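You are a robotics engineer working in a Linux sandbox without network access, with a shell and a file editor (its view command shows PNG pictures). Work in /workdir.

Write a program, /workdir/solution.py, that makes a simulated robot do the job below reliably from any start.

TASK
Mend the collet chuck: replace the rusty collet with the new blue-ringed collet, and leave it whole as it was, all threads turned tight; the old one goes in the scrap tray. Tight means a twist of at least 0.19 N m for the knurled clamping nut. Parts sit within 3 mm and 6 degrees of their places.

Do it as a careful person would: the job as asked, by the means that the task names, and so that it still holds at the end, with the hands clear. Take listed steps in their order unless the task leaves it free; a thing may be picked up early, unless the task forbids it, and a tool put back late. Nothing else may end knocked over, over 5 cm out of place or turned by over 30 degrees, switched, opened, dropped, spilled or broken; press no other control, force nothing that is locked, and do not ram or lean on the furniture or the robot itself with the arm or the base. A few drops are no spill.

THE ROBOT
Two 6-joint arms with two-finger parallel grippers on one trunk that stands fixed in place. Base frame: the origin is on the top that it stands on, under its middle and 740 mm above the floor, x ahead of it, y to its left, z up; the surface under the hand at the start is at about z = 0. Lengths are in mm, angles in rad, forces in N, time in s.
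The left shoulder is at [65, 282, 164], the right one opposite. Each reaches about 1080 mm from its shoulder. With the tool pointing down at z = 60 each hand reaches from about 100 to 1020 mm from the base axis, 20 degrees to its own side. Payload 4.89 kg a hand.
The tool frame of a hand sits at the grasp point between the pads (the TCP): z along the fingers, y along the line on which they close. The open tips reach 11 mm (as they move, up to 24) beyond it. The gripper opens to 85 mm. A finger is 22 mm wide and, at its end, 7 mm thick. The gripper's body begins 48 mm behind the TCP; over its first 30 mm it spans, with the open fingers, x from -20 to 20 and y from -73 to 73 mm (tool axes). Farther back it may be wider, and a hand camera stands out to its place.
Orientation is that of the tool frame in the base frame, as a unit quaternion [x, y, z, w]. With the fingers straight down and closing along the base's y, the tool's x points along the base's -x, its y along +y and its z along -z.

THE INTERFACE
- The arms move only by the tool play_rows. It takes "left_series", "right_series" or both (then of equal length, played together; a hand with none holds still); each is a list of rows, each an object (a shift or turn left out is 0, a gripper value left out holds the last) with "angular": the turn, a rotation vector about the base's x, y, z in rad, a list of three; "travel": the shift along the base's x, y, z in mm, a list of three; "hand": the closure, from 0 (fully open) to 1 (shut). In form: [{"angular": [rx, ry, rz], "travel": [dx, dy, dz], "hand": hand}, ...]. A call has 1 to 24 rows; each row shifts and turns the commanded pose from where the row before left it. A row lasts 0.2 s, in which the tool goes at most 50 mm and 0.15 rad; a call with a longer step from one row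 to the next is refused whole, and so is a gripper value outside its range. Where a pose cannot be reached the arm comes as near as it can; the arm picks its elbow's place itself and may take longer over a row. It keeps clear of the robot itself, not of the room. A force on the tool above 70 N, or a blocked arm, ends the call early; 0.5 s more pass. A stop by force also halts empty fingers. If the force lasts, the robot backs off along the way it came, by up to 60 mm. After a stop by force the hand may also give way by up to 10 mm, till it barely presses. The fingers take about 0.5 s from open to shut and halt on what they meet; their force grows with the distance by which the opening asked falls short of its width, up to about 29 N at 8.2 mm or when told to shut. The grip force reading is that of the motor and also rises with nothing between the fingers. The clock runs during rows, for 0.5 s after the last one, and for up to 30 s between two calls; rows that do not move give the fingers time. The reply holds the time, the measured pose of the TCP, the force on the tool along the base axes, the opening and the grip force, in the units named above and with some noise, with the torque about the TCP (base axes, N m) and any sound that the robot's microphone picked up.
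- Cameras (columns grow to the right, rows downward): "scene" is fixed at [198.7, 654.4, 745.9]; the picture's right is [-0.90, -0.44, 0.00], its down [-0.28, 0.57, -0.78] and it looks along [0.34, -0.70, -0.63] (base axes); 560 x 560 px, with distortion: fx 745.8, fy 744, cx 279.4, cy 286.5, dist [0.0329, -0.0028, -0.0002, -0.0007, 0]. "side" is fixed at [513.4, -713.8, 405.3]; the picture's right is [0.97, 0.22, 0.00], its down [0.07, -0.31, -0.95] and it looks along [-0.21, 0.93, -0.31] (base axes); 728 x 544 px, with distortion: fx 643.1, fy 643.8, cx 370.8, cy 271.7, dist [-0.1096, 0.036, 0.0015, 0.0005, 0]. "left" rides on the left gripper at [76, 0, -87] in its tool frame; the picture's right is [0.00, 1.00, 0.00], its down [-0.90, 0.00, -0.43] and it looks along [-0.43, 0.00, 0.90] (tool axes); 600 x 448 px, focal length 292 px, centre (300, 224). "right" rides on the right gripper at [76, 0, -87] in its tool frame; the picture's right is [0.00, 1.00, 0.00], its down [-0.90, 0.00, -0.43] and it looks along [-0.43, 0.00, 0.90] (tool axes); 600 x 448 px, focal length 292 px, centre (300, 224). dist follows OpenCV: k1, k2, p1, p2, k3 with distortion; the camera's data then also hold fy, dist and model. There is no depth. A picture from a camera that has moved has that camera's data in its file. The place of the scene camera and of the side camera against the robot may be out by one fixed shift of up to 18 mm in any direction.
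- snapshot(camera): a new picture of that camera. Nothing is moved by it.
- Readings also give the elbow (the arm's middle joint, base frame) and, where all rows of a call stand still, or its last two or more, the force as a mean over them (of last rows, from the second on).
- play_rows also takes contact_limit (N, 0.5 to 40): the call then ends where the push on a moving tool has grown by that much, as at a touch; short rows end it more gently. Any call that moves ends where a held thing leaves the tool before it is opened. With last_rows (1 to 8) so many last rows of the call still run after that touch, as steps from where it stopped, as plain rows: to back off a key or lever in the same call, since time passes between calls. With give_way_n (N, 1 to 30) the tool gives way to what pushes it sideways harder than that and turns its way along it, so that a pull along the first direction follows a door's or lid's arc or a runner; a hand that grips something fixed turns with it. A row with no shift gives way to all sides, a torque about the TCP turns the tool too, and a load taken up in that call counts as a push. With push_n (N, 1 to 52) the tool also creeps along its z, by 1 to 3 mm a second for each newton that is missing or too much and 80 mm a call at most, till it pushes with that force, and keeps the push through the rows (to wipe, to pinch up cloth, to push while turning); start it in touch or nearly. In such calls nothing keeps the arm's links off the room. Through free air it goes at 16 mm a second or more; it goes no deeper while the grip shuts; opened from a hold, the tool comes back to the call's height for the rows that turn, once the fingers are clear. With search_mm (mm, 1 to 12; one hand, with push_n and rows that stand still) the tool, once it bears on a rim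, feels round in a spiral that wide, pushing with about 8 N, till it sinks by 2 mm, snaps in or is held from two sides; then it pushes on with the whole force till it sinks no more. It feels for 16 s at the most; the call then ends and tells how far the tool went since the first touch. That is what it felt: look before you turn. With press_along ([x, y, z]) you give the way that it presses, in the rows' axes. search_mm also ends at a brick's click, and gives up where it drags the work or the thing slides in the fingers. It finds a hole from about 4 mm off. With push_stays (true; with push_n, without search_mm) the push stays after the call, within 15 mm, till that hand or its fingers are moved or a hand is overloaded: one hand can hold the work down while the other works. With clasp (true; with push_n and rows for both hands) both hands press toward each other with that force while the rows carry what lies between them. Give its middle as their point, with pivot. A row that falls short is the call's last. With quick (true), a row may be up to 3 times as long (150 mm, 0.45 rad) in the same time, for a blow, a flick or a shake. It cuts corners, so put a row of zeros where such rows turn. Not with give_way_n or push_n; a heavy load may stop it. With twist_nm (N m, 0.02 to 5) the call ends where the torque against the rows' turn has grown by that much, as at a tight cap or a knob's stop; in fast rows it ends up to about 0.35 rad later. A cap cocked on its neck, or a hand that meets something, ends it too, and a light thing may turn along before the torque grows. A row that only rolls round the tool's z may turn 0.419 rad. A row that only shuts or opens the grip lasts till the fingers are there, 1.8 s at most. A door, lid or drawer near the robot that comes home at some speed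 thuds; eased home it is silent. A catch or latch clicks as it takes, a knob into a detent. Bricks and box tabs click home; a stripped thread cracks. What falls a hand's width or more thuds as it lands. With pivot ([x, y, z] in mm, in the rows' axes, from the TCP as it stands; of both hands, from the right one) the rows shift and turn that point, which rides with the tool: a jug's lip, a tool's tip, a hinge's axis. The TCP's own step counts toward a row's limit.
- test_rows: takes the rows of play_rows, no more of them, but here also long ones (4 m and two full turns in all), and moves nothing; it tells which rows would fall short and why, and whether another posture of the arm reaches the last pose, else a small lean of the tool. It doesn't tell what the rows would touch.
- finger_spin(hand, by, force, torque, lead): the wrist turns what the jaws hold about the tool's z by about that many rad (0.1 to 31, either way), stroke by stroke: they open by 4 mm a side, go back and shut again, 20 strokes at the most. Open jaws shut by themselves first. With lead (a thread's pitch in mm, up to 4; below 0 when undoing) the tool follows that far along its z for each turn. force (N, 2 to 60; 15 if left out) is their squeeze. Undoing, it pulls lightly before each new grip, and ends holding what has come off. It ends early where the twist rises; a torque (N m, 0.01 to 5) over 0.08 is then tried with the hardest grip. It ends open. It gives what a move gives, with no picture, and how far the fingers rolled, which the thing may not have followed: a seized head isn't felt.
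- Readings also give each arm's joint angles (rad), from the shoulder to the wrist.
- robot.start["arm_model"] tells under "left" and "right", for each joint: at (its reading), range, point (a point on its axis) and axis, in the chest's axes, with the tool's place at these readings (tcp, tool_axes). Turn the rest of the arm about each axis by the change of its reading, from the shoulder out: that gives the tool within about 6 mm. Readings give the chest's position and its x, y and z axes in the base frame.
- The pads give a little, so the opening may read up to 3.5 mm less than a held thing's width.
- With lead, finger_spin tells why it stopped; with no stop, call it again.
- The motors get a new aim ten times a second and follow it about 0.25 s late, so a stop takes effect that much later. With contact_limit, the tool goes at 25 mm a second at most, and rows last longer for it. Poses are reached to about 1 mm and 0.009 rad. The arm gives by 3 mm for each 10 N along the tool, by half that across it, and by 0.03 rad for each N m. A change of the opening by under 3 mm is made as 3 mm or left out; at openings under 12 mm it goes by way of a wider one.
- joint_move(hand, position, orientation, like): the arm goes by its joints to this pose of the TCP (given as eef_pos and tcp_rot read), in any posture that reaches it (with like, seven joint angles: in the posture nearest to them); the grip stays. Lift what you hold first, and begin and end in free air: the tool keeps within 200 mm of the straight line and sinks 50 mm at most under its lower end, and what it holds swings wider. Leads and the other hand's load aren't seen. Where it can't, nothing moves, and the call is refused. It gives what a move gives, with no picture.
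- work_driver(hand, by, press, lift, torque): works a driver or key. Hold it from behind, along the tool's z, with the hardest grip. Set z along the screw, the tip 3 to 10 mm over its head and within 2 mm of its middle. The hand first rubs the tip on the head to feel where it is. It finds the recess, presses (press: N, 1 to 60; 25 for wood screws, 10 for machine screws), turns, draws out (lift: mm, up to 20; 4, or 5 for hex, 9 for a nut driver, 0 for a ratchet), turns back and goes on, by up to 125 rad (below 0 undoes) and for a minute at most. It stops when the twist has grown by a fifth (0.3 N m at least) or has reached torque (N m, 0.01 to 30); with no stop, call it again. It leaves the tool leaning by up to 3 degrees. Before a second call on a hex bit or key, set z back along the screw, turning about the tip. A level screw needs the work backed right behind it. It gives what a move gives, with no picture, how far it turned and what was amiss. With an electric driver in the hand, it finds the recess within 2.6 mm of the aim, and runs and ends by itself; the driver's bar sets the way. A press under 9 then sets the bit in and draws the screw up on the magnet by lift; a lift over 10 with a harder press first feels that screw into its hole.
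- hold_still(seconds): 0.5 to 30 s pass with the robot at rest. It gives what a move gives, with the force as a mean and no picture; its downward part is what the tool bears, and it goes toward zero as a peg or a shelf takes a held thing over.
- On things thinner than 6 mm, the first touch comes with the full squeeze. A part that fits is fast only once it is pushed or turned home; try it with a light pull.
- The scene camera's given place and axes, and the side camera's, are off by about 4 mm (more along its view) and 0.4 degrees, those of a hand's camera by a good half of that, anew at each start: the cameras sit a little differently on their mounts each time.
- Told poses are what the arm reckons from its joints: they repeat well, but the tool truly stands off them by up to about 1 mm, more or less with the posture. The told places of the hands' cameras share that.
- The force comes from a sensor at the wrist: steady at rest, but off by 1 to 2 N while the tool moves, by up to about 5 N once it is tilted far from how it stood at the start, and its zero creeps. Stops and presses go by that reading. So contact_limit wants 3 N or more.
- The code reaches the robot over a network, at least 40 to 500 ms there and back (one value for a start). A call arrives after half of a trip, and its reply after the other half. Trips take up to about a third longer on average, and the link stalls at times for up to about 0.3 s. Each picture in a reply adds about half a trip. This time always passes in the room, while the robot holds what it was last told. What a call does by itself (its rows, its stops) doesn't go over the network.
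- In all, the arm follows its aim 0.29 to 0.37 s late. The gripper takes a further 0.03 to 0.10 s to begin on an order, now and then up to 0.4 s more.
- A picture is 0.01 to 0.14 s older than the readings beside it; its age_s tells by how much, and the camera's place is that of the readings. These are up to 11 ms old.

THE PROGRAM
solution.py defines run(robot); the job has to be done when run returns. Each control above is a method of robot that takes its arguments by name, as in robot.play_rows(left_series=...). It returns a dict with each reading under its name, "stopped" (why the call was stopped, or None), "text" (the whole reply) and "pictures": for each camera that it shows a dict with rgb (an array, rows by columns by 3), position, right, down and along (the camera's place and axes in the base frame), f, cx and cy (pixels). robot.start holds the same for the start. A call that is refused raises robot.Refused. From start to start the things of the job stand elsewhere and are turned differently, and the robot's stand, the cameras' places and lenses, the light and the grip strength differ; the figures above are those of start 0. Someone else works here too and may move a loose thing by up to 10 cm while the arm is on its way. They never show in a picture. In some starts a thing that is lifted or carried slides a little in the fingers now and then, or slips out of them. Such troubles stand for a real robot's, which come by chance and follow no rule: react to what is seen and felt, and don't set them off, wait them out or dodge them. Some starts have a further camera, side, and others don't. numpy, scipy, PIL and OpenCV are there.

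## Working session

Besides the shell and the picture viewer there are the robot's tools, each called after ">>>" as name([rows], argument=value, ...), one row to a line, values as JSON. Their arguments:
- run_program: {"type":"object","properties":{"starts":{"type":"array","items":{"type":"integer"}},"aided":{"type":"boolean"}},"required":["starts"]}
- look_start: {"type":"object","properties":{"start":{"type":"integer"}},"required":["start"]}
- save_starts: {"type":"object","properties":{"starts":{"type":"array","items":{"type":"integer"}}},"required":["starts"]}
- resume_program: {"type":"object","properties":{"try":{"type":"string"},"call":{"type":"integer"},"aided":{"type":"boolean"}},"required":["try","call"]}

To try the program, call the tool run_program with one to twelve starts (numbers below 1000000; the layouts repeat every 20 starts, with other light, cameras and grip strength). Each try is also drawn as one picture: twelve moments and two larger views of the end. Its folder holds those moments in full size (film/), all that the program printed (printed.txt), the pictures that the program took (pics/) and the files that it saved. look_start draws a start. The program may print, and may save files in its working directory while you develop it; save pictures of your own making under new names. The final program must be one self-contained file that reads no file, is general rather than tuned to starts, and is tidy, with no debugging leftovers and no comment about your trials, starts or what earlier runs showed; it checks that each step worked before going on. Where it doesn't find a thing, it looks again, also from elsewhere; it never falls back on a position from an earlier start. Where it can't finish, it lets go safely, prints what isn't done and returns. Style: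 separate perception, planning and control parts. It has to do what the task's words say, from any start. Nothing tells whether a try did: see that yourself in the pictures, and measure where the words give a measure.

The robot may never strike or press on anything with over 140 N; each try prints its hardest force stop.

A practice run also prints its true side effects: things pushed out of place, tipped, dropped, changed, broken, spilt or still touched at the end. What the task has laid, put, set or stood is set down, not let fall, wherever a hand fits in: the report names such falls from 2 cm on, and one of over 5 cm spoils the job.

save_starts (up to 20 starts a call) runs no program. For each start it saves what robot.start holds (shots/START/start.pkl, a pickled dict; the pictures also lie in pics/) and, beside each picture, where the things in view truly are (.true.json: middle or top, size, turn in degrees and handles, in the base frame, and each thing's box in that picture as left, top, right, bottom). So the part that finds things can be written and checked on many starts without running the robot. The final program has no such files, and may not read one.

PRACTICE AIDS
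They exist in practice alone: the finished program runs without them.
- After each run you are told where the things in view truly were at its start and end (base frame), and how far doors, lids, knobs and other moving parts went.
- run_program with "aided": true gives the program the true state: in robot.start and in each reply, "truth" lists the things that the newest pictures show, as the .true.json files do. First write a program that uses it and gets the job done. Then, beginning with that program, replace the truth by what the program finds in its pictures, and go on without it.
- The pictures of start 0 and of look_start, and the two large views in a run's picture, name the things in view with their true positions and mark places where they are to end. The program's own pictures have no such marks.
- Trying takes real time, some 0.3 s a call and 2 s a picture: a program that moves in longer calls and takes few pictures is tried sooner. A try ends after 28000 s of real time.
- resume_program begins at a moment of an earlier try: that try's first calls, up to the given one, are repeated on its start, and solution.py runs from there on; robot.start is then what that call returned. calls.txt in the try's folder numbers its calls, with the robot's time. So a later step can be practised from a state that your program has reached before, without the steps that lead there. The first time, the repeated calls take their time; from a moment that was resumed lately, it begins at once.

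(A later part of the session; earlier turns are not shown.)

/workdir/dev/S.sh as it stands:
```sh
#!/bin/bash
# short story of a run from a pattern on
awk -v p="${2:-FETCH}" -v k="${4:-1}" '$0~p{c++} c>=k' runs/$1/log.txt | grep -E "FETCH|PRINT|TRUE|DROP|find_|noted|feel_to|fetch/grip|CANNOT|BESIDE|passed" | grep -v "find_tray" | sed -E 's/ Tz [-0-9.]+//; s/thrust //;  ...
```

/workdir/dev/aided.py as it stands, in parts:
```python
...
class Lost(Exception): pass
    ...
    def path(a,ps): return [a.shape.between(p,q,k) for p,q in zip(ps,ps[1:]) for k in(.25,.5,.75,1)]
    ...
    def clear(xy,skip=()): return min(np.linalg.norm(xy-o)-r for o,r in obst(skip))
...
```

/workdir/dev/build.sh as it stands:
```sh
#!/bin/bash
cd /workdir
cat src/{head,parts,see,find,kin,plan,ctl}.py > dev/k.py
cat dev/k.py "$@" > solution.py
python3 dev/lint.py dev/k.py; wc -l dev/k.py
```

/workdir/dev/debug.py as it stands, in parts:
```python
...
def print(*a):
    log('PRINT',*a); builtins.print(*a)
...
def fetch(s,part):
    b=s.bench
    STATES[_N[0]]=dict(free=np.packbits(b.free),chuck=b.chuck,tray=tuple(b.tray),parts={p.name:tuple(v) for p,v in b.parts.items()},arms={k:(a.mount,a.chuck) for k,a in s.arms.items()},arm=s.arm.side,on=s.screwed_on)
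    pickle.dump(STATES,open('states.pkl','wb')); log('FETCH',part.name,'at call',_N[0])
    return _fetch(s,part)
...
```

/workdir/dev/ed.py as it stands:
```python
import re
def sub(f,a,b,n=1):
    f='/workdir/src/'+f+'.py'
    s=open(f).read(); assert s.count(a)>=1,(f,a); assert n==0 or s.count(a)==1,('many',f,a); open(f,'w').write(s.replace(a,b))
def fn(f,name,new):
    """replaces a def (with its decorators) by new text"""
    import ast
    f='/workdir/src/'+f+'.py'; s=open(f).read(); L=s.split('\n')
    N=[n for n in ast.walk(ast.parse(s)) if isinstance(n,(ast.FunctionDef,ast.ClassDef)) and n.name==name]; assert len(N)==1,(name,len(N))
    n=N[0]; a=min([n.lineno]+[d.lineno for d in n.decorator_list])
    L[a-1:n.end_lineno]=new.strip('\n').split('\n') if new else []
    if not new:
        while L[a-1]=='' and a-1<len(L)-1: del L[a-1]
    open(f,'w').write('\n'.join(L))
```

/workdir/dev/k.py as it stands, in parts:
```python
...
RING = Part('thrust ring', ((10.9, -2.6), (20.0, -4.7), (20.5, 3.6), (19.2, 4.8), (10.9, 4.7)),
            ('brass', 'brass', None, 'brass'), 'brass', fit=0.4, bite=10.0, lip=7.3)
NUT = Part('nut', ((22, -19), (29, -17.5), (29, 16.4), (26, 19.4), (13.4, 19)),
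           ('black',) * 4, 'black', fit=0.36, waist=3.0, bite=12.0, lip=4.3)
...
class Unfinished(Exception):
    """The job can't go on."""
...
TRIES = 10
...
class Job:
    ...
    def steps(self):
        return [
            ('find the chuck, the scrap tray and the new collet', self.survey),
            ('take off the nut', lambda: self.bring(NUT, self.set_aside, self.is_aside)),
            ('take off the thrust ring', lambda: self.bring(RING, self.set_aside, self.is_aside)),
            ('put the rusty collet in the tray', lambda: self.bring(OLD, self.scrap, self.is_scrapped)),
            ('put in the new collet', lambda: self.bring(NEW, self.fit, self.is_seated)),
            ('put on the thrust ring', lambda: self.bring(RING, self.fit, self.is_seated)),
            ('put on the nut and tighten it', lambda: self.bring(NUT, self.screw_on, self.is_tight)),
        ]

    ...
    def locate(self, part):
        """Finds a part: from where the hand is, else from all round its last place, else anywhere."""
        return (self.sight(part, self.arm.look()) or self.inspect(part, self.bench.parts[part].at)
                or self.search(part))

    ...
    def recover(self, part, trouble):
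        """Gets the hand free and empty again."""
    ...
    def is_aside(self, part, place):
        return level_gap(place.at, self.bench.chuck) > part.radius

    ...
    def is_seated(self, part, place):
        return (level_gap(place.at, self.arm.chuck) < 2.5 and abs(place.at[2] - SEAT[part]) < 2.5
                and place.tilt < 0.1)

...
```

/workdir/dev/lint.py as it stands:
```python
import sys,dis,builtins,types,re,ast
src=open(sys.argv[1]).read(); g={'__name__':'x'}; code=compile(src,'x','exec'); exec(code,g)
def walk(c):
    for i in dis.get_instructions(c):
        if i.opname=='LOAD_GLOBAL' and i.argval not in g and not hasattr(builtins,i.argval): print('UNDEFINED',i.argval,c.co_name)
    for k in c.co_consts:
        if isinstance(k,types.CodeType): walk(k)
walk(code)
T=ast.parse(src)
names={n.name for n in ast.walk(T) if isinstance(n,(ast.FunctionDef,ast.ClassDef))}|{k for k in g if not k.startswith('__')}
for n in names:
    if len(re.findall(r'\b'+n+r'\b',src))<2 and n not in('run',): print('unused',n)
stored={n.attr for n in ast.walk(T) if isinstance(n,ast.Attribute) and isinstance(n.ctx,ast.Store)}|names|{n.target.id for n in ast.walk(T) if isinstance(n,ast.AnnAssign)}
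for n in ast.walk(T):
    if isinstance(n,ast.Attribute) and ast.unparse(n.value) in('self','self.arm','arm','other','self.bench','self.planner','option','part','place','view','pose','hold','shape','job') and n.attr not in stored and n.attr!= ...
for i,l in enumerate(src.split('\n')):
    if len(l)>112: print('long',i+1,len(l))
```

>>> run_program(starts=[13,0,4,5,6,11,15,17], aided=true)

```text
start 13: the program ran to its end; ended at 636 s after 162 calls; force stops 0; side effects: none; picture: runs/022_start13/film.png
truly, at the start (base frame, mm): new blue-ringed collet middle [136.0, 20.0, 22.0], turned -32.0 degrees; brass thrust ring middle [270.0, 0.0, 94.0], turned -90.0 degrees; knurled clamping nut middle [270.0, 0.0, 85.0], turned -90.0 degrees; rusty collet middle [270.0, 0.0, 69.0], turned -90.0 degrees; scrap tray top [408.0, -270.0, 4.0], turned -118.0 degrees; leaflet middle [447.0, 110.0, 133.0], turned -88.0 degrees; scrap tray middle [408.0, -270.0, 15.0], turned -118.0 degrees; new green-ringed collet middle [290.0, 186.0, 27.0], turned -90.0 degrees
truly, at the end (base frame, mm): new blue-ringed collet middle [136.0, 20.0, 22.0], turned -32.0 degrees; brass thrust ring middle [270.0, 0.0, 94.0], turned -90.0 degrees; knurled clamping nut middle [270.0, 0.0, 85.0], turned -57.0 degrees; rusty collet middle [270.0, 0.0, 69.0], turned -90.0 degrees; scrap tray top [408.0, -270.0, 4.0], turned -118.0 degrees; leaflet middle [447.0, 110.0, 133.0], turned -88.0 degrees; scrap tray middle [408.0, -270.0, 15.0], turned -118.0 degrees; new green-ringed collet middle [290.0, 186.0, 27.0], turned -90.0 degrees; new yellow-ringed collet middle [290.0, 314.0, 27.0], turned -90.0 degrees
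Done: find the chuck, the scrap tray and the new collet.
(test drop)
The nut: it slipped out of the fingers.
The nut is left where it fell.
Done: take off the nut.
The nut: it slipped out of the fingers.
Done: put on the nut and tighten it.
The nut bore a twist of 0.44 N m.

start 0: the program ran to its end; ended at 731 s after 191 calls; force stops 0; side effects: none; picture: runs/022_start0/film.png
truly, at the start (base frame, mm): new blue-ringed collet middle [432.0, 78.0, 22.0], turned -166.0 degrees; brass thrust ring middle [320.0, 50.0, 94.0], turned -90.0 degrees; knurled clamping nut middle [320.0, 50.0, 85.0], turned -90.0 degrees; rusty collet middle [320.0, 50.0, 69.0], turned -90.0 degrees; scrap tray top [397.0, -104.0, 4.0], turned -79.0 degrees; leaflet middle [655.0, 150.0, 133.0], turned -99.0 degrees; new yellow-ringed collet middle [340.0, 364.0, 27.0], turned -90.0 degrees; new green-ringed collet middle [340.0, 236.0, 27.0], turned -90.0 degrees; scrap tray middle [397.0, -104.0, 15.0], turned -79.0 degrees; masking tape middle [660.0, 570.0, 13.0], turned -72.0 degrees
truly, at the end (base frame, mm): new blue-ringed collet middle [432.0, 78.0, 22.0], turned -166.0 degrees; brass thrust ring middle [320.0, 50.0, 94.0], turned -90.0 degrees; knurled clamping nut middle [320.0, 50.0, 85.0], turned -145.0 degrees; rusty collet middle [320.0, 50.0, 69.0], turned -90.0 degrees; scrap tray top [397.0, -104.0, 4.0], turned -79.0 degrees; new green-ringed collet middle [340.0, 236.0, 27.0], turned -90.0 degrees; scrap tray middle [397.0, -104.0, 15.0], turned -79.0 degrees; leaflet middle [655.0, 150.0, 133.0], turned -99.0 degrees; new yellow-ringed collet middle [340.0, 364.0, 27.0], turned -90.0 degrees
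Done: find the chuck, the scrap tray and the new collet.
(test drop)
The nut: it slipped out of the fingers.
The nut is left where it fell.
Done: take off the nut.
Done: put on the nut and tighten it.
The nut bore a twist of 0.65 N m.

start 4: the program ran to its end; ended at 936 s after 356 calls; force stops 0; side effects: collet nut on the floor; picture: runs/022_start4/film.png
truly, at the start (base frame, mm): new blue-ringed collet middle [98.0, 235.0, 22.0], turned -154.0 degrees; brass thrust ring middle [220.0, 100.0, 94.0], turned -90.0 degrees; knurled clamping nut middle [220.0, 100.0, 85.0], turned -90.0 degrees; rusty collet middle [220.0, 100.0, 69.0], turned -90.0 degrees; scrap tray top [204.0, -133.0, 4.0], turned -61.0 degrees; leaflet middle [497.0, 158.0, 133.0], turned -82.0 degrees; new yellow-ringed collet middle [240.0, 414.0, 27.0], turned -90.0 degrees; scrap tray middle [204.0, -133.0, 15.0], turned -61.0 degrees; new green-ringed collet middle [240.0, 286.0, 27.0], turned -90.0 degrees; masking tape middle [560.0, 620.0, 13.0], turned -72.0 degrees
truly, at the end (base frame, mm): new blue-ringed collet middle [98.0, 235.0, 22.0], turned -154.0 degrees; brass thrust ring middle [220.0, 100.0, 94.0], turned -90.0 degrees; knurled clamping nut middle [-2362.0, -6363.0, -712.0], turned 68.0 degrees; rusty collet middle [220.0, 100.0, 69.0], turned -90.0 degrees; scrap tray top [204.0, -133.0, 4.0], turned -61.0 degrees; new green-ringed collet middle [240.0, 286.0, 27.0], turned -90.0 degrees; new yellow-ringed collet middle [240.0, 414.0, 27.0], turned -90.0 degrees; scrap tray middle [204.0, -133.0, 15.0], turned -61.0 degrees
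Done: find the chuck, the scrap tray and the new collet.
(test drop)
The nut: it slipped out of the fingers.
Stopped: call cap. Not done: take off the nut; put on the nut and tighten it.

start 5: the program ran to its end; ended at 582 s after 166 calls; force stops 0; side effects: none; picture: runs/022_start5/film.png
truly, at the start (base frame, mm): new blue-ringed collet middle [299.0, 114.0, 22.0], turned -141.0 degrees; brass thrust ring middle [170.0, 0.0, 94.0], turned -90.0 degrees; knurled clamping nut middle [170.0, 0.0, 85.0], turned -90.0 degrees; rusty collet middle [170.0, 0.0, 69.0], turned -90.0 degrees; scrap tray top [63.0, -184.0, 4.0], turned -117.0 degrees; leaflet middle [474.0, -11.0, 133.0], turned -79.0 degrees
truly, at the end (base frame, mm): new blue-ringed collet middle [299.0, 114.0, 22.0], turned -141.0 degrees; brass thrust ring middle [170.0, 0.0, 94.0], turned -90.0 degrees; knurled clamping nut middle [170.0, 0.0, 85.0], turned 123.0 degrees; rusty collet middle [170.0, 0.0, 69.0], turned -90.0 degrees; scrap tray top [63.0, -184.0, 4.0], turned -117.0 degrees; new green-ringed collet middle [190.0, 186.0, 27.0], turned -90.0 degrees; leaflet middle [474.0, -11.0, 133.0], turned -79.0 degrees; scrap tray middle [63.0, -184.0, 15.0], turned -117.0 degrees; new yellow-ringed collet middle [190.0, 314.0, 27.0], turned -90.0 degrees
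Done: find the chuck, the scrap tray and the new collet.
(test drop)
The nut: it slipped out of the fingers.
The nut is left where it fell.
Done: take off the nut.
The nut: no hand can get there.
Done: put on the nut and tighten it.
The nut bore a twist of 0.48 N m.

start 6: the program ran to its end; ended at 626 s after 157 calls; force stops 0; side effects: none; picture: runs/022_start6/film.png
truly, at the start (base frame, mm): new blue-ringed collet middle [344.0, -167.0, 22.0], turned 119.0 degrees; brass thrust ring middle [220.0, -100.0, 94.0], turned -90.0 degrees; knurled clamping nut middle [220.0, -100.0, 85.0], turned -90.0 degrees; rusty collet middle [220.0, -100.0, 69.0], turned -90.0 degrees; scrap tray top [249.0, -386.0, 4.0], turned -98.0 degrees; leaflet middle [535.0, -118.0, 133.0], turned -103.0 degrees; scrap tray middle [249.0, -386.0, 15.0], turned -98.0 degrees; new green-ringed collet middle [240.0, 86.0, 27.0], turned -90.0 degrees
truly, at the end (base frame, mm): new blue-ringed collet middle [344.0, -167.0, 22.0], turned 119.0 degrees; brass thrust ring middle [220.0, -100.0, 94.0], turned -90.0 degrees; knurled clamping nut middle [220.0, -100.0, 85.0], turned 121.0 degrees; rusty collet middle [220.0, -100.0, 69.0], turned -90.0 degrees; scrap tray top [249.0, -386.0, 4.0], turned -98.0 degrees; new green-ringed collet middle [240.0, 86.0, 27.0], turned -90.0 degrees; leaflet middle [535.0, -118.0, 133.0], turned -103.0 degrees; scrap tray middle [249.0, -386.0, 15.0], turned -98.0 degrees; new yellow-ringed collet middle [240.0, 214.0, 27.0], turned -90.0 degrees
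Done: find the chuck, the scrap tray and the new collet.
(test drop)
The nut: it slipped out of the fingers.
The nut is left where it fell.
Done: take off the nut.
Done: put on the nut and tighten it.
The nut bore a twist of 0.34 N m.

start 11: the program ran to its end; ended at 499 s after 129 calls; force stops 0; side effects: none; picture: runs/022_start11/film.png
truly, at the start (base frame, mm): new blue-ringed collet middle [423.0, 299.0, 22.0], turned 60.0 degrees; brass thrust ring middle [320.0, 50.0, 94.0], turned -90.0 degrees; knurled clamping nut middle [320.0, 50.0, 85.0], turned -90.0 degrees; rusty collet middle [320.0, 50.0, 69.0], turned -90.0 degrees; scrap tray top [241.0, -149.0, 4.0], turned -59.0 degrees; leaflet middle [536.0, 4.0, 133.0], turned -91.0 degrees; masking tape middle [660.0, 570.0, 13.0], turned -72.0 degrees; new yellow-ringed collet middle [340.0, 364.0, 27.0], turned -90.0 degrees; new green-ringed collet middle [340.0, 236.0, 27.0], turned -90.0 degrees
truly, at the end (base frame, mm): new blue-ringed collet middle [423.0, 299.0, 22.0], turned 60.0 degrees; brass thrust ring middle [241.0, 43.0, 10.0], turned -75.0 degrees; knurled clamping nut middle [320.0, 50.0, 85.0], turned 33.0 degrees; rusty collet middle [320.0, 50.0, 69.0], turned -90.0 degrees; scrap tray top [241.0, -149.0, 4.0], turned -59.0 degrees; leaflet middle [536.0, 4.0, 133.0], turned -91.0 degrees; scrap tray middle [241.0, -149.0, 15.0], turned -59.0 degrees; new green-ringed collet middle [340.0, 236.0, 27.0], turned -90.0 degrees; new yellow-ringed collet middle [340.0, 364.0, 27.0], turned -90.0 degrees
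Done: find the chuck, the scrap tray and the new collet.
(test drop)
The nut: it slipped out of the fingers.
The nut is left where it fell.
Done: take off the nut.
Done: put on the nut and tighten it.
The nut bore a twist of 0.37 N m.

start 15: the program ran to its end; ended at 601 s after 157 calls; force stops 0; side effects: none; picture: runs/022_start15/film.png
truly, at the start (base frame, mm): new blue-ringed collet middle [442.0, 275.0, 22.0], turned 37.0 degrees; brass thrust ring middle [320.0, 50.0, 94.0], turned -90.0 degrees; knurled clamping nut middle [320.0, 50.0, 85.0], turned -90.0 degrees; rusty collet middle [320.0, 50.0, 69.0], turned -90.0 degrees; scrap tray top [278.0, -262.0, 4.0], turned -115.0 degrees; new yellow-ringed collet middle [340.0, 364.0, 27.0], turned -90.0 degrees; new green-ringed collet middle [340.0, 236.0, 27.0], turned -90.0 degrees; leaflet middle [634.0, 60.0, 133.0], turned -97.0 degrees; masking tape middle [660.0, 570.0, 13.0], turned -72.0 degrees; scrap tray middle [278.0, -262.0, 15.0], turned -115.0 degrees
truly, at the end (base frame, mm): new blue-ringed collet middle [442.0, 275.0, 22.0], turned 37.0 degrees; brass thrust ring middle [320.0, 50.0, 94.0], turned -90.0 degrees; knurled clamping nut middle [320.0, 50.0, 85.0], turned -54.0 degrees; rusty collet middle [320.0, 50.0, 69.0], turned -90.0 degrees; scrap tray top [278.0, -262.0, 4.0], turned -115.0 degrees; new green-ringed collet middle [340.0, 236.0, 27.0], turned -90.0 degrees; leaflet middle [634.0, 60.0, 133.0], turned -97.0 degrees; new yellow-ringed collet middle [340.0, 364.0, 27.0], turned -90.0 degrees
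Done: find the chuck, the scrap tray and the new collet.
(test drop)
The nut: it slipped out of the fingers.
The nut is left where it fell.
Done: take off the nut.
Done: put on the nut and tighten it.
The nut bore a twist of 0.33 N m.

start 17: the program ran to its end; ended at 456 s after 110 calls; force stops 0; side effects: none; picture: runs/022_start17/film.png
truly, at the start (base frame, mm): new blue-ringed collet middle [232.0, -218.0, 22.0], turned -61.0 degrees; brass thrust ring middle [270.0, -100.0, 94.0], turned -90.0 degrees; knurled clamping nut middle [270.0, -100.0, 85.0], turned -90.0 degrees; rusty collet middle [270.0, -100.0, 69.0], turned -90.0 degrees; scrap tray top [293.0, -408.0, 4.0], turned -76.0 degrees; leaflet middle [502.0, -61.0, 133.0], turned -86.0 degrees; new green-ringed collet middle [290.0, 86.0, 27.0], turned -90.0 degrees; new yellow-ringed collet middle [290.0, 214.0, 27.0], turned -90.0 degrees
truly, at the end (base frame, mm): new blue-ringed collet middle [232.0, -218.0, 22.0], turned -61.0 degrees; brass thrust ring middle [270.0, -100.0, 94.0], turned -90.0 degrees; knurled clamping nut middle [270.0, -100.0, 85.0], turned 44.0 degrees; rusty collet middle [270.0, -100.0, 69.0], turned -90.0 degrees; scrap tray top [293.0, -408.0, 4.0], turned -76.0 degrees; new yellow-ringed collet middle [290.0, 214.0, 27.0], turned -90.0 degrees; leaflet middle [502.0, -61.0, 133.0], turned -86.0 degrees; new green-ringed collet middle [290.0, 86.0, 27.0], turned -90.0 degrees
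Done: find the chuck, the scrap tray and the new collet.
(test drop)
The nut: it slipped out of the fingers.
The nut is left where it fell.
Done: take off the nut.
Done: put on the nut and tighten it.
The nut bore a twist of 0.63 N m.
```

```bash
cd /workdir; for r in runs/022_start{0,17,13,6} runs/020_start{20,25,33}; do echo $r $(grep -E "twist|screw_on/spin" $r/log.txt | sed -E 's/.*(spin|twist\/grip|twist) .* Tz ([-0-9.]+) w ([0-9.]+).*/\1:\2/'); done; dev/S.sh 022_start11 DROP 8; grep -B3 -A1 DROP runs/022_start11/log.txt | cut -c1-150;  grep -B3 -A1 DROP runs/022_start4/log.txt | cut -c1-150; dev/S.sh 022_start4 DROP 6; for s in 13 0 5 6 15 17; do echo $s; grep "TRUE knurled" runs/022_start$s/log.txt | head -1; done
```

```text
runs/022_start0 spin:0.0 spin:0.0 twist/grip:0.08 twist:0.17 twist:0.64 twist/grip:-0.01 PRINT The nut bore a twist of 0.65 N m.
runs/022_start17 spin:-0.01 spin:-0.02 twist/grip:0.02 twist:0.14 twist:0.62 twist/grip:0.0 PRINT The nut bore a twist of 0.63 N m.
runs/022_start13 spin:0.01 spin:0.02 twist/grip:0.02 twist:0.12 twist:0.47 twist/grip:0.01 PRINT The nut bore a twist of 0.44 N m.
runs/022_start6 spin:0.01 spin:0.02 twist/grip:-0.01 twist:0.08 twist:0.28 twist:0.2 twist:0.37 twist/grip:0.03 PRINT The nut bore a twist of 0.34 N m.
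runs/020_start20 spin:-0.02 spin:-0.02 twist/grip:-0.14 twist:0.13 twist:0.42 twist/grip:-0.03 PRINT The nut bore a twist of 0.44 N m.
runs/020_start25 spin:0.03 spin:0.02 twist/grip:0.18 twist:0.18 twist:0.13 twist:-0.06 twist:0.25 twist:0.14 twist:0.33 twist:0.01 twist:0.0 twist/grip:0.01 PRINT The nut bore a twist of 0.30 N m.
runs/020_start33 spin:0.01 spin:0.02 twist/grip:0.05 twist:0.32 twist:0.29 twist:0.31 twist:0.32 twist:0.29 twist:0.19 twist:0.22 twist:0.18 twist/grip:0.03 PRINT The nut bore a twist of 0.30 N m.
DROP nut share 0.13
PRINT The nut: it slipped out of the fingers.
 TRUE brass ring [241.0,43.0,10.0] yaw -75.0 tilt 161
 TRUE knurled clamping nut [79.0,57.0,19.0] yaw 12.0 tilt 0
 on_chuck nut None 
 loose nut [76.3,57.0,19.0] fit 0.55 col 0.74 
PRINT The nut is left where it fell.
PRINT Done: take off the nut.
72 l fetch/unscrew/grip 271.3 [319.3, 48.8, 103.9] 1.2 -0.01 F [0.7, -0.1, -0.1] Tz 0.02 w 58.1  
73 l fetch/fetch/unscrew 273.2 [318.8, 49.0, 111.8] 1.2 -0.01 F [0.0, -0.3, -3.7] Tz -0.03 w 58.1  
75 l go/travel/move 276.0 [318.5, 49.2, 146.8] 1.2 -0.01 F [0.1, -0.3, -3.8] Tz -0.02 w 58.1  
DROP nut share 0.13
76 l go/travel/move 279.3 [283.8, 49.1, 146.4] 0.96 -0.01 F [0.5, 0.1, -0.4] Tz 0.0 w 0.0  
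79 l fetch/unscrew/grip 302.0 [220.3, 99.2, 103.6] 1.21 -0.01 F [-1.0, -0.3, 0.4] Tz 0.02 w 58.0  
80 l fetch/fetch/unscrew 304.0 [220.0, 99.3, 110.8] 1.21 -0.01 F [-0.9, -0.5, -3.2] Tz 0.02 w 58.0  
82 l go/travel/move 307.0 [220.1, 99.2, 147.8] 1.21 -0.01 F [-0.7, -0.6, -2.9] Tz -0.01 w 58.0  
DROP nut share 0.4
83 l go/travel/move 311.1 [271.6, 18.1, 147.6] 0.53 -0.01 F [-0.8, -0.7, 0.0] Tz 0.0 w 0.0  
DROP nut share 0.4
PRINT The nut: it slipped out of the fingers.
 TRUE knurled clamping nut [-359.0,-2142.0,-711.0] yaw -116.0 tilt 90
 loose nut None 
 TRUE knurled clamping nut [-2362.0,-6363.0,-712.0] yaw 68.0 tilt 90
 loose nut None 
13
      TRUE knurled clamping nut [183.0, -188.0, 29.0] yaw -160.0 tilt 90
0
      TRUE knurled clamping nut [160.0, 68.0, 19.0] yaw 169.0 tilt 180
5
      TRUE knurled clamping nut [293.0, -351.0, 29.0] yaw -87.0 tilt 90
6
      TRUE knurled clamping nut [372.0, 69.0, 19.0] yaw -113.0 tilt 180
15
      TRUE knurled clamping nut [145.0, 34.0, 29.0] yaw -128.0 tilt 90
17
      TRUE knurled clamping nut [171.0, -118.0, 19.0] yaw 44.0 tilt 0
```

```bash
cd /workdir; python3 - <<'E'
import sys; sys.path.insert(0,'dev')
from ed import *
fn('ctl','bring','''
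    def bring(self, part, put, is_there, beneath=None):
        """Fetches a part and puts it somewhere, until it is seen to be there.

        Should it knock off the part that belongs beneath it, that one is put back first.
        """
        self.planner.failures.clear()
        for _ in range(TRIES):
            try:
                if not self.arm.hold:
                    self.fetch(part)
                put()
            except Trouble as trouble:
                print(f'The {part.name}: {trouble}.')
                self.recover(part, trouble)
            if self.arm.hold:
                continue
            place = self.locate(part)
            if is_there(part, place):
                if part in self.fallen:
                    print(f'The {part.name} is left where it fell.')
                return
            if beneath and self.is_aside(part, place) and not self.is_seated(beneath, self.locate(beneath)):
                self.bring(beneath, self.fit, self.is_seated)
        raise Unfinished(f'the {part.name} is not in its place after {TRIES} tries')
''')
sub('ctl','self.bring(NUT, self.screw_on, self.is_tight))','self.bring(NUT, self.screw_on, self.is_tight, RING))')
E
dev/build.sh dev/debug.py
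```

```text
ATTR? sum 515
1629 dev/k.py
```

>>> run_program(starts=[21,22,23,27,28,31,32,34,35,36,37,39])

```text
start 21: the program ran to its end; ended at 582 s after 190 calls; force stops 0; side effects: none; picture: runs/023_start21/film.png
truly, at the start (base frame, mm): new blue-ringed collet middle [136.0, 147.0, 22.0], turned -158.0 degrees; brass thrust ring middle [320.0, 50.0, 94.0], turned -90.0 degrees; knurled clamping nut middle [320.0, 50.0, 85.0], turned -90.0 degrees; scrap tray top [291.0, -218.0, 4.0], turned -118.0 degrees; leaflet middle [642.0, 39.0, 133.0], turned -86.0 degrees; new green-ringed collet middle [340.0, 236.0, 27.0], turned -90.0 degrees; new yellow-ringed collet middle [340.0, 364.0, 27.0], turned -90.0 degrees; scrap tray middle [291.0, -218.0, 15.0], turned -118.0 degrees; masking tape middle [660.0, 570.0, 13.0], turned -72.0 degrees
truly, at the end (base frame, mm): new blue-ringed collet middle [320.0, 50.0, 69.0], turned -158.0 degrees; brass thrust ring middle [320.0, 50.0, 94.0], turned -47.0 degrees; knurled clamping nut middle [320.0, 50.0, 85.0], turned 5.0 degrees; rusty collet middle [292.0, -217.0, 26.0], turned -113.0 degrees; scrap tray top [291.0, -218.0, 4.0], turned -118.0 degrees; new green-ringed collet middle [340.0, 236.0, 27.0], turned -90.0 degrees; leaflet middle [642.0, 39.0, 133.0], turned -86.0 degrees; scrap tray middle [291.0, -218.0, 15.0], turned -118.0 degrees; new yellow-ringed collet middle [340.0, 364.0, 27.0], turned -90.0 degrees
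Done: find the chuck, the scrap tray and the new collet.
Done: take off the nut.
Done: take off the thrust ring.
Done: put the rusty collet in the tray.
Done: put in the new collet.
Done: put on the thrust ring.
Done: put on the nut and tighten it.
The nut bore a twist of 0.34 N m.

start 22: the program ran to its end; ended at 585 s after 187 calls; force stops 0; side effects: none; picture: runs/023_start22/film.png
truly, at the start (base frame, mm): new blue-ringed collet middle [167.0, 64.0, 22.0], turned 103.0 degrees; brass thrust ring middle [320.0, 0.0, 94.0], turned -90.0 degrees; knurled clamping nut middle [320.0, 0.0, 85.0], turned -90.0 degrees; rusty collet middle [320.0, 0.0, 69.0], turned -90.0 degrees; scrap tray top [233.0, -177.0, 4.0], turned -133.0 degrees; leaflet middle [648.0, 111.0, 133.0], turned -100.0 degrees; new green-ringed collet middle [340.0, 186.0, 27.0], turned -90.0 degrees; new yellow-ringed collet middle [340.0, 314.0, 27.0], turned -90.0 degrees; masking tape middle [660.0, 520.0, 13.0], turned -72.0 degrees
truly, at the end (base frame, mm): new blue-ringed collet middle [320.0, 0.0, 69.0], turned 81.0 degrees; brass thrust ring middle [319.0, 0.0, 94.0], turned -89.0 degrees; knurled clamping nut middle [320.0, 0.0, 85.0], turned 2.0 degrees; rusty collet middle [231.0, -178.0, 26.0], turned -112.0 degrees; scrap tray top [233.0, -177.0, 4.0], turned -133.0 degrees; new green-ringed collet middle [340.0, 186.0, 27.0], turned -90.0 degrees; scrap tray middle [233.0, -177.0, 15.0], turned -133.0 degrees; leaflet middle [648.0, 111.0, 133.0], turned -100.0 degrees; new yellow-ringed collet middle [340.0, 314.0, 27.0], turned -90.0 degrees
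Done: find the chuck, the scrap tray and the new collet.
Done: take off the nut.
Done: take off the thrust ring.
Done: put the rusty collet in the tray.
Done: put in the new collet.
Done: put on the thrust ring.
Done: put on the nut and tighten it.
The nut bore a twist of 0.37 N m.

start 23: the program ran to its end; ended at 640 s after 212 calls; force stops 0; side effects: none; picture: runs/023_start23/film.png
truly, at the start (base frame, mm): new blue-ringed collet middle [264.0, 285.0, 22.0], turned 158.0 degrees; brass thrust ring middle [320.0, 50.0, 94.0], turned -90.0 degrees; knurled clamping nut middle [320.0, 50.0, 85.0], turned -90.0 degrees; rusty collet middle [320.0, 50.0, 69.0], turned -90.0 degrees; scrap tray top [243.0, -128.0, 4.0], turned -103.0 degrees; leaflet middle [565.0, 144.0, 133.0], turned -108.0 degrees; new green-ringed collet middle [340.0, 236.0, 27.0], turned -90.0 degrees; new yellow-ringed collet middle [340.0, 364.0, 27.0], turned -90.0 degrees; scrap tray middle [243.0, -128.0, 15.0], turned -103.0 degrees
truly, at the end (base frame, mm): new blue-ringed collet middle [320.0, 50.0, 69.0], turned 113.0 degrees; brass thrust ring middle [319.0, 50.0, 94.0], turned -113.0 degrees; knurled clamping nut middle [320.0, 50.0, 85.0], turned 144.0 degrees; rusty collet middle [237.0, -124.0, 26.0], turned -134.0 degrees; scrap tray top [243.0, -128.0, 4.0], turned -103.0 degrees; new green-ringed collet middle [340.0, 236.0, 27.0], turned -90.0 degrees; scrap tray middle [243.0, -128.0, 15.0], turned -103.0 degrees; leaflet middle [565.0, 144.0, 133.0], turned -108.0 degrees; new yellow-ringed collet middle [340.0, 364.0, 27.0], turned -90.0 degrees
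Done: find the chuck, the scrap tray and the new collet.
The nut: it slipped out of the fingers.
Done: take off the nut.
Done: take off the thrust ring.
Done: put the rusty collet in the tray.
Done: put in the new collet.
Done: put on the thrust ring.
Done: put on the nut and tighten it.
The nut bore a twist of 0.49 N m.

start 27: the program ran to its end; ended at 838 s after 270 calls; force stops 0; side effects: none; picture: runs/023_start27/film.png
truly, at the start (base frame, mm): new blue-ringed collet middle [402.0, 97.0, 22.0], turned -132.0 degrees; brass thrust ring middle [270.0, -50.0, 94.0], turned -90.0 degrees; knurled clamping nut middle [270.0, -50.0, 85.0], turned -90.0 degrees; rusty collet middle [270.0, -50.0, 69.0], turned -90.0 degrees; scrap tray top [342.0, -255.0, 4.0], turned -112.0 degrees; leaflet middle [593.0, -171.0, 133.0], turned -88.0 degrees; new green-ringed collet middle [290.0, 136.0, 27.0], turned -90.0 degrees; new yellow-ringed collet middle [290.0, 264.0, 27.0], turned -90.0 degrees
truly, at the end (base frame, mm): new blue-ringed collet middle [270.0, -50.0, 69.0], turned -150.0 degrees; brass thrust ring middle [270.0, -50.0, 94.0], turned -89.0 degrees; knurled clamping nut middle [270.0, -50.0, 85.0], turned -169.0 degrees; rusty collet middle [339.0, -257.0, 26.0], turned -90.0 degrees; scrap tray top [342.0, -255.0, 4.0], turned -112.0 degrees; new green-ringed collet middle [290.0, 136.0, 27.0], turned -90.0 degrees; scrap tray middle [342.0, -255.0, 15.0], turned -112.0 degrees; leaflet middle [593.0, -171.0, 133.0], turned -88.0 degrees; new yellow-ringed collet middle [290.0, 264.0, 27.0], turned -90.0 degrees
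Done: find the chuck, the scrap tray and the new collet.
The nut: it slipped out of the fingers.
The nut is left where it fell.
Done: take off the nut.
Done: take off the thrust ring.
Done: put the rusty collet in the tray.
Done: put in the new collet.
The thrust ring: it slipped out of the fingers.
Done: put on the thrust ring.
The nut: it slipped out of the fingers.
Done: put on the nut and tighten it.
The nut bore a twist of 0.41 N m.

start 28: the program ran to its end; ended at 615 s after 192 calls; force stops 0; side effects: none; picture: runs/023_start28/film.png
truly, at the start (base frame, mm): new blue-ringed collet middle [209.0, 154.0, 22.0], turned -36.0 degrees; brass thrust ring middle [320.0, -100.0, 94.0], turned -90.0 degrees; knurled clamping nut middle [320.0, -100.0, 85.0], turned -90.0 degrees; rusty collet middle [320.0, -100.0, 69.0], turned -90.0 degrees; scrap tray top [307.0, -278.0, 4.0], turned -86.0 degrees; new green-ringed collet middle [340.0, 86.0, 27.0], turned -90.0 degrees; leaflet middle [585.0, -199.0, 133.0], turned -96.0 degrees; new yellow-ringed collet middle [340.0, 214.0, 27.0], turned -90.0 degrees; scrap tray middle [307.0, -278.0, 15.0], turned -86.0 degrees
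truly, at the end (base frame, mm): new blue-ringed collet middle [320.0, -100.0, 69.0], turned -36.0 degrees; brass thrust ring middle [320.0, -101.0, 94.0], turned -137.0 degrees; knurled clamping nut middle [320.0, -100.0, 85.0], turned -24.0 degrees; rusty collet middle [307.0, -275.0, 26.0], turned -113.0 degrees; scrap tray top [307.0, -278.0, 4.0], turned -86.0 degrees; new green-ringed collet middle [340.0, 86.0, 27.0], turned -90.0 degrees; scrap tray middle [307.0, -278.0, 15.0], turned -86.0 degrees; leaflet middle [585.0, -199.0, 133.0], turned -96.0 degrees; new yellow-ringed collet middle [340.0, 214.0, 27.0], turned -90.0 degrees
Done: find the chuck, the scrap tray and the new collet.
Done: take off the nut.
Done: take off the thrust ring.
Done: put the rusty collet in the tray.
Done: put in the new collet.
Done: put on the thrust ring.
Done: put on the nut and tighten it.
The nut bore a twist of 0.44 N m.

start 31: the program ran to its end; ended at 636 s after 658 calls; force stops 0; side effects: none; picture: runs/023_start31/film.png
truly, at the start (base frame, mm): new blue-ringed collet middle [423.0, 299.0, 22.0], turned 60.0 degrees; brass thrust ring middle [320.0, 50.0, 94.0], turned -90.0 degrees; knurled clamping nut middle [320.0, 50.0, 85.0], turned -90.0 degrees; rusty collet middle [320.0, 50.0, 69.0], turned -90.0 degrees; scrap tray top [241.0, -149.0, 4.0], turned -59.0 degrees; leaflet middle [536.0, 4.0, 133.0], turned -91.0 degrees; new yellow-ringed collet middle [340.0, 364.0, 27.0], turned -90.0 degrees; masking tape middle [660.0, 570.0, 13.0], turned -72.0 degrees; new green-ringed collet middle [340.0, 236.0, 27.0], turned -90.0 degrees; scrap tray middle [241.0, -149.0, 15.0], turned -59.0 degrees
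truly, at the end (base frame, mm): new blue-ringed collet middle [320.0, 49.0, 69.0], turned 30.0 degrees; brass thrust ring middle [226.0, 188.0, 5.0], turned -58.0 degrees; knurled clamping nut middle [155.0, 79.0, 19.0], turned -42.0 degrees; rusty collet middle [238.0, -147.0, 26.0], turned -113.0 degrees; scrap tray top [241.0, -149.0, 4.0], turned -59.0 degrees; new green-ringed collet middle [340.0, 236.0, 27.0], turned -90.0 degrees; new yellow-ringed collet middle [340.0, 364.0, 27.0], turned -90.0 degrees; scrap tray middle [241.0, -149.0, 15.0], turned -59.0 degrees; leaflet middle [536.0, 4.0, 133.0], turned -91.0 degrees
Done: find the chuck, the scrap tray and the new collet.
Done: take off the nut.
The thrust ring: it slipped out of the fingers.
The thrust ring is left where it fell.
Done: take off the thrust ring.
Done: put the rusty collet in the tray.
The new collet: it slipped out of the fingers.
Done: put in the new collet.
The thrust ring: no hand can get there.
Stopped: call cap. Not done: put on the thrust ring; put on the nut and tighten it.

start 32: the program ran to its end; ended at 619 s after 189 calls; force stops 0; side effects: none; picture: runs/023_start32/film.png
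truly, at the start (base frame, mm): new blue-ringed collet middle [433.0, -20.0, 22.0], turned -151.0 degrees; brass thrust ring middle [320.0, 0.0, 94.0], turned -90.0 degrees; knurled clamping nut middle [320.0, 0.0, 85.0], turned -90.0 degrees; rusty collet middle [320.0, 0.0, 69.0], turned -90.0 degrees; scrap tray top [242.0, -298.0, 4.0], turned -69.0 degrees; leaflet middle [640.0, 90.0, 133.0], turned -89.0 degrees; new green-ringed collet middle [340.0, 186.0, 27.0], turned -90.0 degrees; new yellow-ringed collet middle [340.0, 314.0, 27.0], turned -90.0 degrees; scrap tray middle [242.0, -298.0, 15.0], turned -69.0 degrees
truly, at the end (base frame, mm): new blue-ringed collet middle [320.0, 0.0, 69.0], turned -151.0 degrees; brass thrust ring middle [320.0, 0.0, 94.0], turned -115.0 degrees; knurled clamping nut middle [320.0, 0.0, 85.0], turned -12.0 degrees; rusty collet middle [243.0, -297.0, 26.0], turned -113.0 degrees; scrap tray top [242.0, -298.0, 4.0], turned -69.0 degrees; new green-ringed collet middle [340.0, 186.0, 27.0], turned -90.0 degrees; leaflet middle [640.0, 90.0, 133.0], turned -89.0 degrees; new yellow-ringed collet middle [340.0, 314.0, 27.0], turned -90.0 degrees
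Done: find the chuck, the scrap tray and the new collet.
Done: take off the nut.
Done: take off the thrust ring.
Done: put the rusty collet in the tray.
Done: put in the new collet.
Done: put on the thrust ring.
Done: put on the nut and tighten it.
The nut bore a twist of 0.33 N m.

start 34: the program ran to its end; ended at 582 s after 198 calls; force stops 0; side effects: none; picture: runs/023_start34/film.png
truly, at the start (base frame, mm): new blue-ringed collet middle [297.0, 62.0, 22.0], turned -149.0 degrees; brass thrust ring middle [220.0, -50.0, 94.0], turned -90.0 degrees; knurled clamping nut middle [220.0, -50.0, 85.0], turned -90.0 degrees; rusty collet middle [220.0, -50.0, 69.0], turned -90.0 degrees; scrap tray top [240.0, -298.0, 4.0], turned -129.0 degrees; leaflet middle [487.0, -117.0, 133.0], turned -79.0 degrees; new green-ringed collet middle [240.0, 136.0, 27.0], turned -90.0 degrees; scrap tray middle [240.0, -298.0, 15.0], turned -129.0 degrees; new yellow-ringed collet middle [240.0, 264.0, 27.0], turned -90.0 degrees
truly, at the end (base frame, mm): new blue-ringed collet middle [220.0, -50.0, 69.0], turned -166.0 degrees; brass thrust ring middle [220.0, -50.0, 94.0], turned -90.0 degrees; knurled clamping nut middle [220.0, -50.0, 85.0], turned 2.0 degrees; rusty collet middle [238.0, -298.0, 26.0], turned -112.0 degrees; scrap tray top [240.0, -298.0, 4.0], turned -129.0 degrees; new green-ringed collet middle [240.0, 136.0, 27.0], turned -90.0 degrees; leaflet middle [487.0, -117.0, 133.0], turned -79.0 degrees; scrap tray middle [240.0, -298.0, 15.0], turned -129.0 degrees; new yellow-ringed collet middle [240.0, 264.0, 27.0], turned -90.0 degrees
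Done: find the chuck, the scrap tray and the new collet.
Done: take off the nut.
Done: take off the thrust ring.
Done: put the rusty collet in the tray.
Done: put in the new collet.
Done: put on the thrust ring.
Done: put on the nut and tighten it.
The nut bore a twist of 0.39 N m.

start 35: the program ran to its end; ended at 573 s after 192 calls; force stops 0; side effects: none; picture: runs/023_start35/film.png
truly, at the start (base frame, mm): new blue-ringed collet middle [442.0, 275.0, 22.0], turned 37.0 degrees; brass thrust ring middle [320.0, 50.0, 94.0], turned -90.0 degrees; knurled clamping nut middle [320.0, 50.0, 85.0], turned -90.0 degrees; rusty collet middle [320.0, 50.0, 69.0], turned -90.0 degrees; scrap tray top [278.0, -262.0, 4.0], turned -115.0 degrees; new yellow-ringed collet middle [340.0, 364.0, 27.0], turned -90.0 degrees; new green-ringed collet middle [340.0, 236.0, 27.0], turned -90.0 degrees; leaflet middle [634.0, 60.0, 133.0], turned -97.0 degrees; masking tape middle [660.0, 570.0, 13.0], turned -72.0 degrees; scrap tray middle [278.0, -262.0, 15.0], turned -115.0 degrees
truly, at the end (base frame, mm): new blue-ringed collet middle [320.0, 50.0, 69.0], turned -8.0 degrees; brass thrust ring middle [321.0, 50.0, 94.0], turned -68.0 degrees; knurled clamping nut middle [320.0, 50.0, 85.0], turned 0.0 degrees; rusty collet middle [280.0, -261.0, 26.0], turned -112.0 degrees; scrap tray top [278.0, -262.0, 4.0], turned -115.0 degrees; new green-ringed collet middle [340.0, 236.0, 27.0], turned -90.0 degrees; leaflet middle [634.0, 60.0, 133.0], turned -97.0 degrees; new yellow-ringed collet middle [340.0, 364.0, 27.0], turned -90.0 degrees
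Done: find the chuck, the scrap tray and the new collet.
Done: take off the nut.
Done: take off the thrust ring.
Done: put the rusty collet in the tray.
Done: put in the new collet.
Done: put on the thrust ring.
Done: put on the nut and tighten it.
The nut bore a twist of 0.65 N m.

start 36: the program ran to its end; ended at 654 s after 198 calls; force stops 0; side effects: none; picture: runs/023_start36/film.png
truly, at the start (base frame, mm): new blue-ringed collet middle [238.0, 90.0, 22.0], turned 87.0 degrees; brass thrust ring middle [320.0, -100.0, 94.0], turned -90.0 degrees; knurled clamping nut middle [320.0, -100.0, 85.0], turned -90.0 degrees; rusty collet middle [320.0, -100.0, 69.0], turned -90.0 degrees; scrap tray top [448.0, -353.0, 4.0], turned -93.0 degrees; scrap tray middle [448.0, -353.0, 15.0], turned -93.0 degrees; leaflet middle [547.0, -13.0, 133.0], turned -95.0 degrees; new green-ringed collet middle [340.0, 86.0, 27.0], turned -90.0 degrees; new yellow-ringed collet middle [340.0, 214.0, 27.0], turned -90.0 degrees
truly, at the end (base frame, mm): new blue-ringed collet middle [320.0, -100.0, 69.0], turned 88.0 degrees; brass thrust ring middle [320.0, -101.0, 94.0], turned -135.0 degrees; knurled clamping nut middle [320.0, -100.0, 85.0], turned -23.0 degrees; rusty collet middle [454.0, -353.0, 26.0], turned -90.0 degrees; scrap tray top [448.0, -353.0, 4.0], turned -93.0 degrees; leaflet middle [547.0, -13.0, 133.0], turned -95.0 degrees; new green-ringed collet middle [340.0, 86.0, 27.0], turned -90.0 degrees; scrap tray middle [448.0, -353.0, 15.0], turned -93.0 degrees; new yellow-ringed collet middle [340.0, 214.0, 27.0], turned -90.0 degrees
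Done: find the chuck, the scrap tray and the new collet.
Done: take off the nut.
Done: take off the thrust ring.
Done: put the rusty collet in the tray.
Done: put in the new collet.
Done: put on the thrust ring.
Done: put on the nut and tighten it.
The nut bore a twist of 0.41 N m.

start 37: the program ran to its end; ended at 605 s after 211 calls; force stops 0; side effects: none; picture: runs/023_start37/film.png
truly, at the start (base frame, mm): new blue-ringed collet middle [232.0, -218.0, 22.0], turned -61.0 degrees; brass thrust ring middle [270.0, -100.0, 94.0], turned -90.0 degrees; knurled clamping nut middle [270.0, -100.0, 85.0], turned -90.0 degrees; rusty collet middle [270.0, -100.0, 69.0], turned -90.0 degrees; scrap tray top [293.0, -408.0, 4.0], turned -76.0 degrees; leaflet middle [502.0, -61.0, 133.0], turned -86.0 degrees; new green-ringed collet middle [290.0, 86.0, 27.0], turned -90.0 degrees
truly, at the end (base frame, mm): new blue-ringed collet middle [269.0, -100.0, 69.0], turned -60.0 degrees; brass thrust ring middle [269.0, -101.0, 94.0], turned -90.0 degrees; knurled clamping nut middle [270.0, -100.0, 85.0], turned 3.0 degrees; rusty collet middle [292.0, -412.0, 26.0], turned -111.0 degrees; scrap tray top [293.0, -408.0, 4.0], turned -76.0 degrees; new yellow-ringed collet middle [290.0, 214.0, 27.0], turned -90.0 degrees; leaflet middle [502.0, -61.0, 133.0], turned -86.0 degrees; new green-ringed collet middle [290.0, 86.0, 27.0], turned -90.0 degrees
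Done: find the chuck, the scrap tray and the new collet.
Done: take off the nut.
Done: take off the thrust ring.
The rusty collet: it slipped out of the fingers.
Done: put the rusty collet in the tray.
Done: put in the new collet.
Done: put on the thrust ring.
Done: put on the nut and tighten it.
The nut bore a twist of 0.28 N m.

start 39: the program ran to its end; ended at 625 s after 212 calls; force stops 0; side effects: none; picture: runs/023_start39/film.png
truly, at the start (base frame, mm): new blue-ringed collet middle [369.0, 230.0, 22.0], turned 138.0 degrees; brass thrust ring middle [270.0, 50.0, 94.0], turned -90.0 degrees; knurled clamping nut middle [270.0, 50.0, 85.0], turned -90.0 degrees; rusty collet middle [270.0, 50.0, 69.0], turned -90.0 degrees; scrap tray top [302.0, -173.0, 4.0], turned -125.0 degrees; masking tape middle [610.0, 570.0, 13.0], turned -72.0 degrees; leaflet middle [572.0, 118.0, 133.0], turned -81.0 degrees; scrap tray middle [302.0, -173.0, 15.0], turned -125.0 degrees
truly, at the end (base frame, mm): new blue-ringed collet middle [270.0, 49.0, 69.0], turned 138.0 degrees; brass thrust ring middle [270.0, 49.0, 94.0], turned -45.0 degrees; knurled clamping nut middle [270.0, 50.0, 85.0], turned -39.0 degrees; rusty collet middle [304.0, -172.0, 26.0], turned -112.0 degrees; scrap tray top [302.0, -173.0, 4.0], turned -125.0 degrees; new green-ringed collet middle [290.0, 236.0, 27.0], turned -90.0 degrees; new yellow-ringed collet middle [290.0, 364.0, 27.0], turned -90.0 degrees; leaflet middle [572.0, 118.0, 133.0], turned -81.0 degrees; scrap tray middle [302.0, -173.0, 15.0], turned -125.0 degrees
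Done: find the chuck, the scrap tray and the new collet.
Done: take off the nut.
Done: take off the thrust ring.
Done: put the rusty collet in the tray.
Done: put in the new collet.
Done: put on the thrust ring.
Done: put on the nut and tighten it.
The nut bore a twist of 0.40 N m.
```

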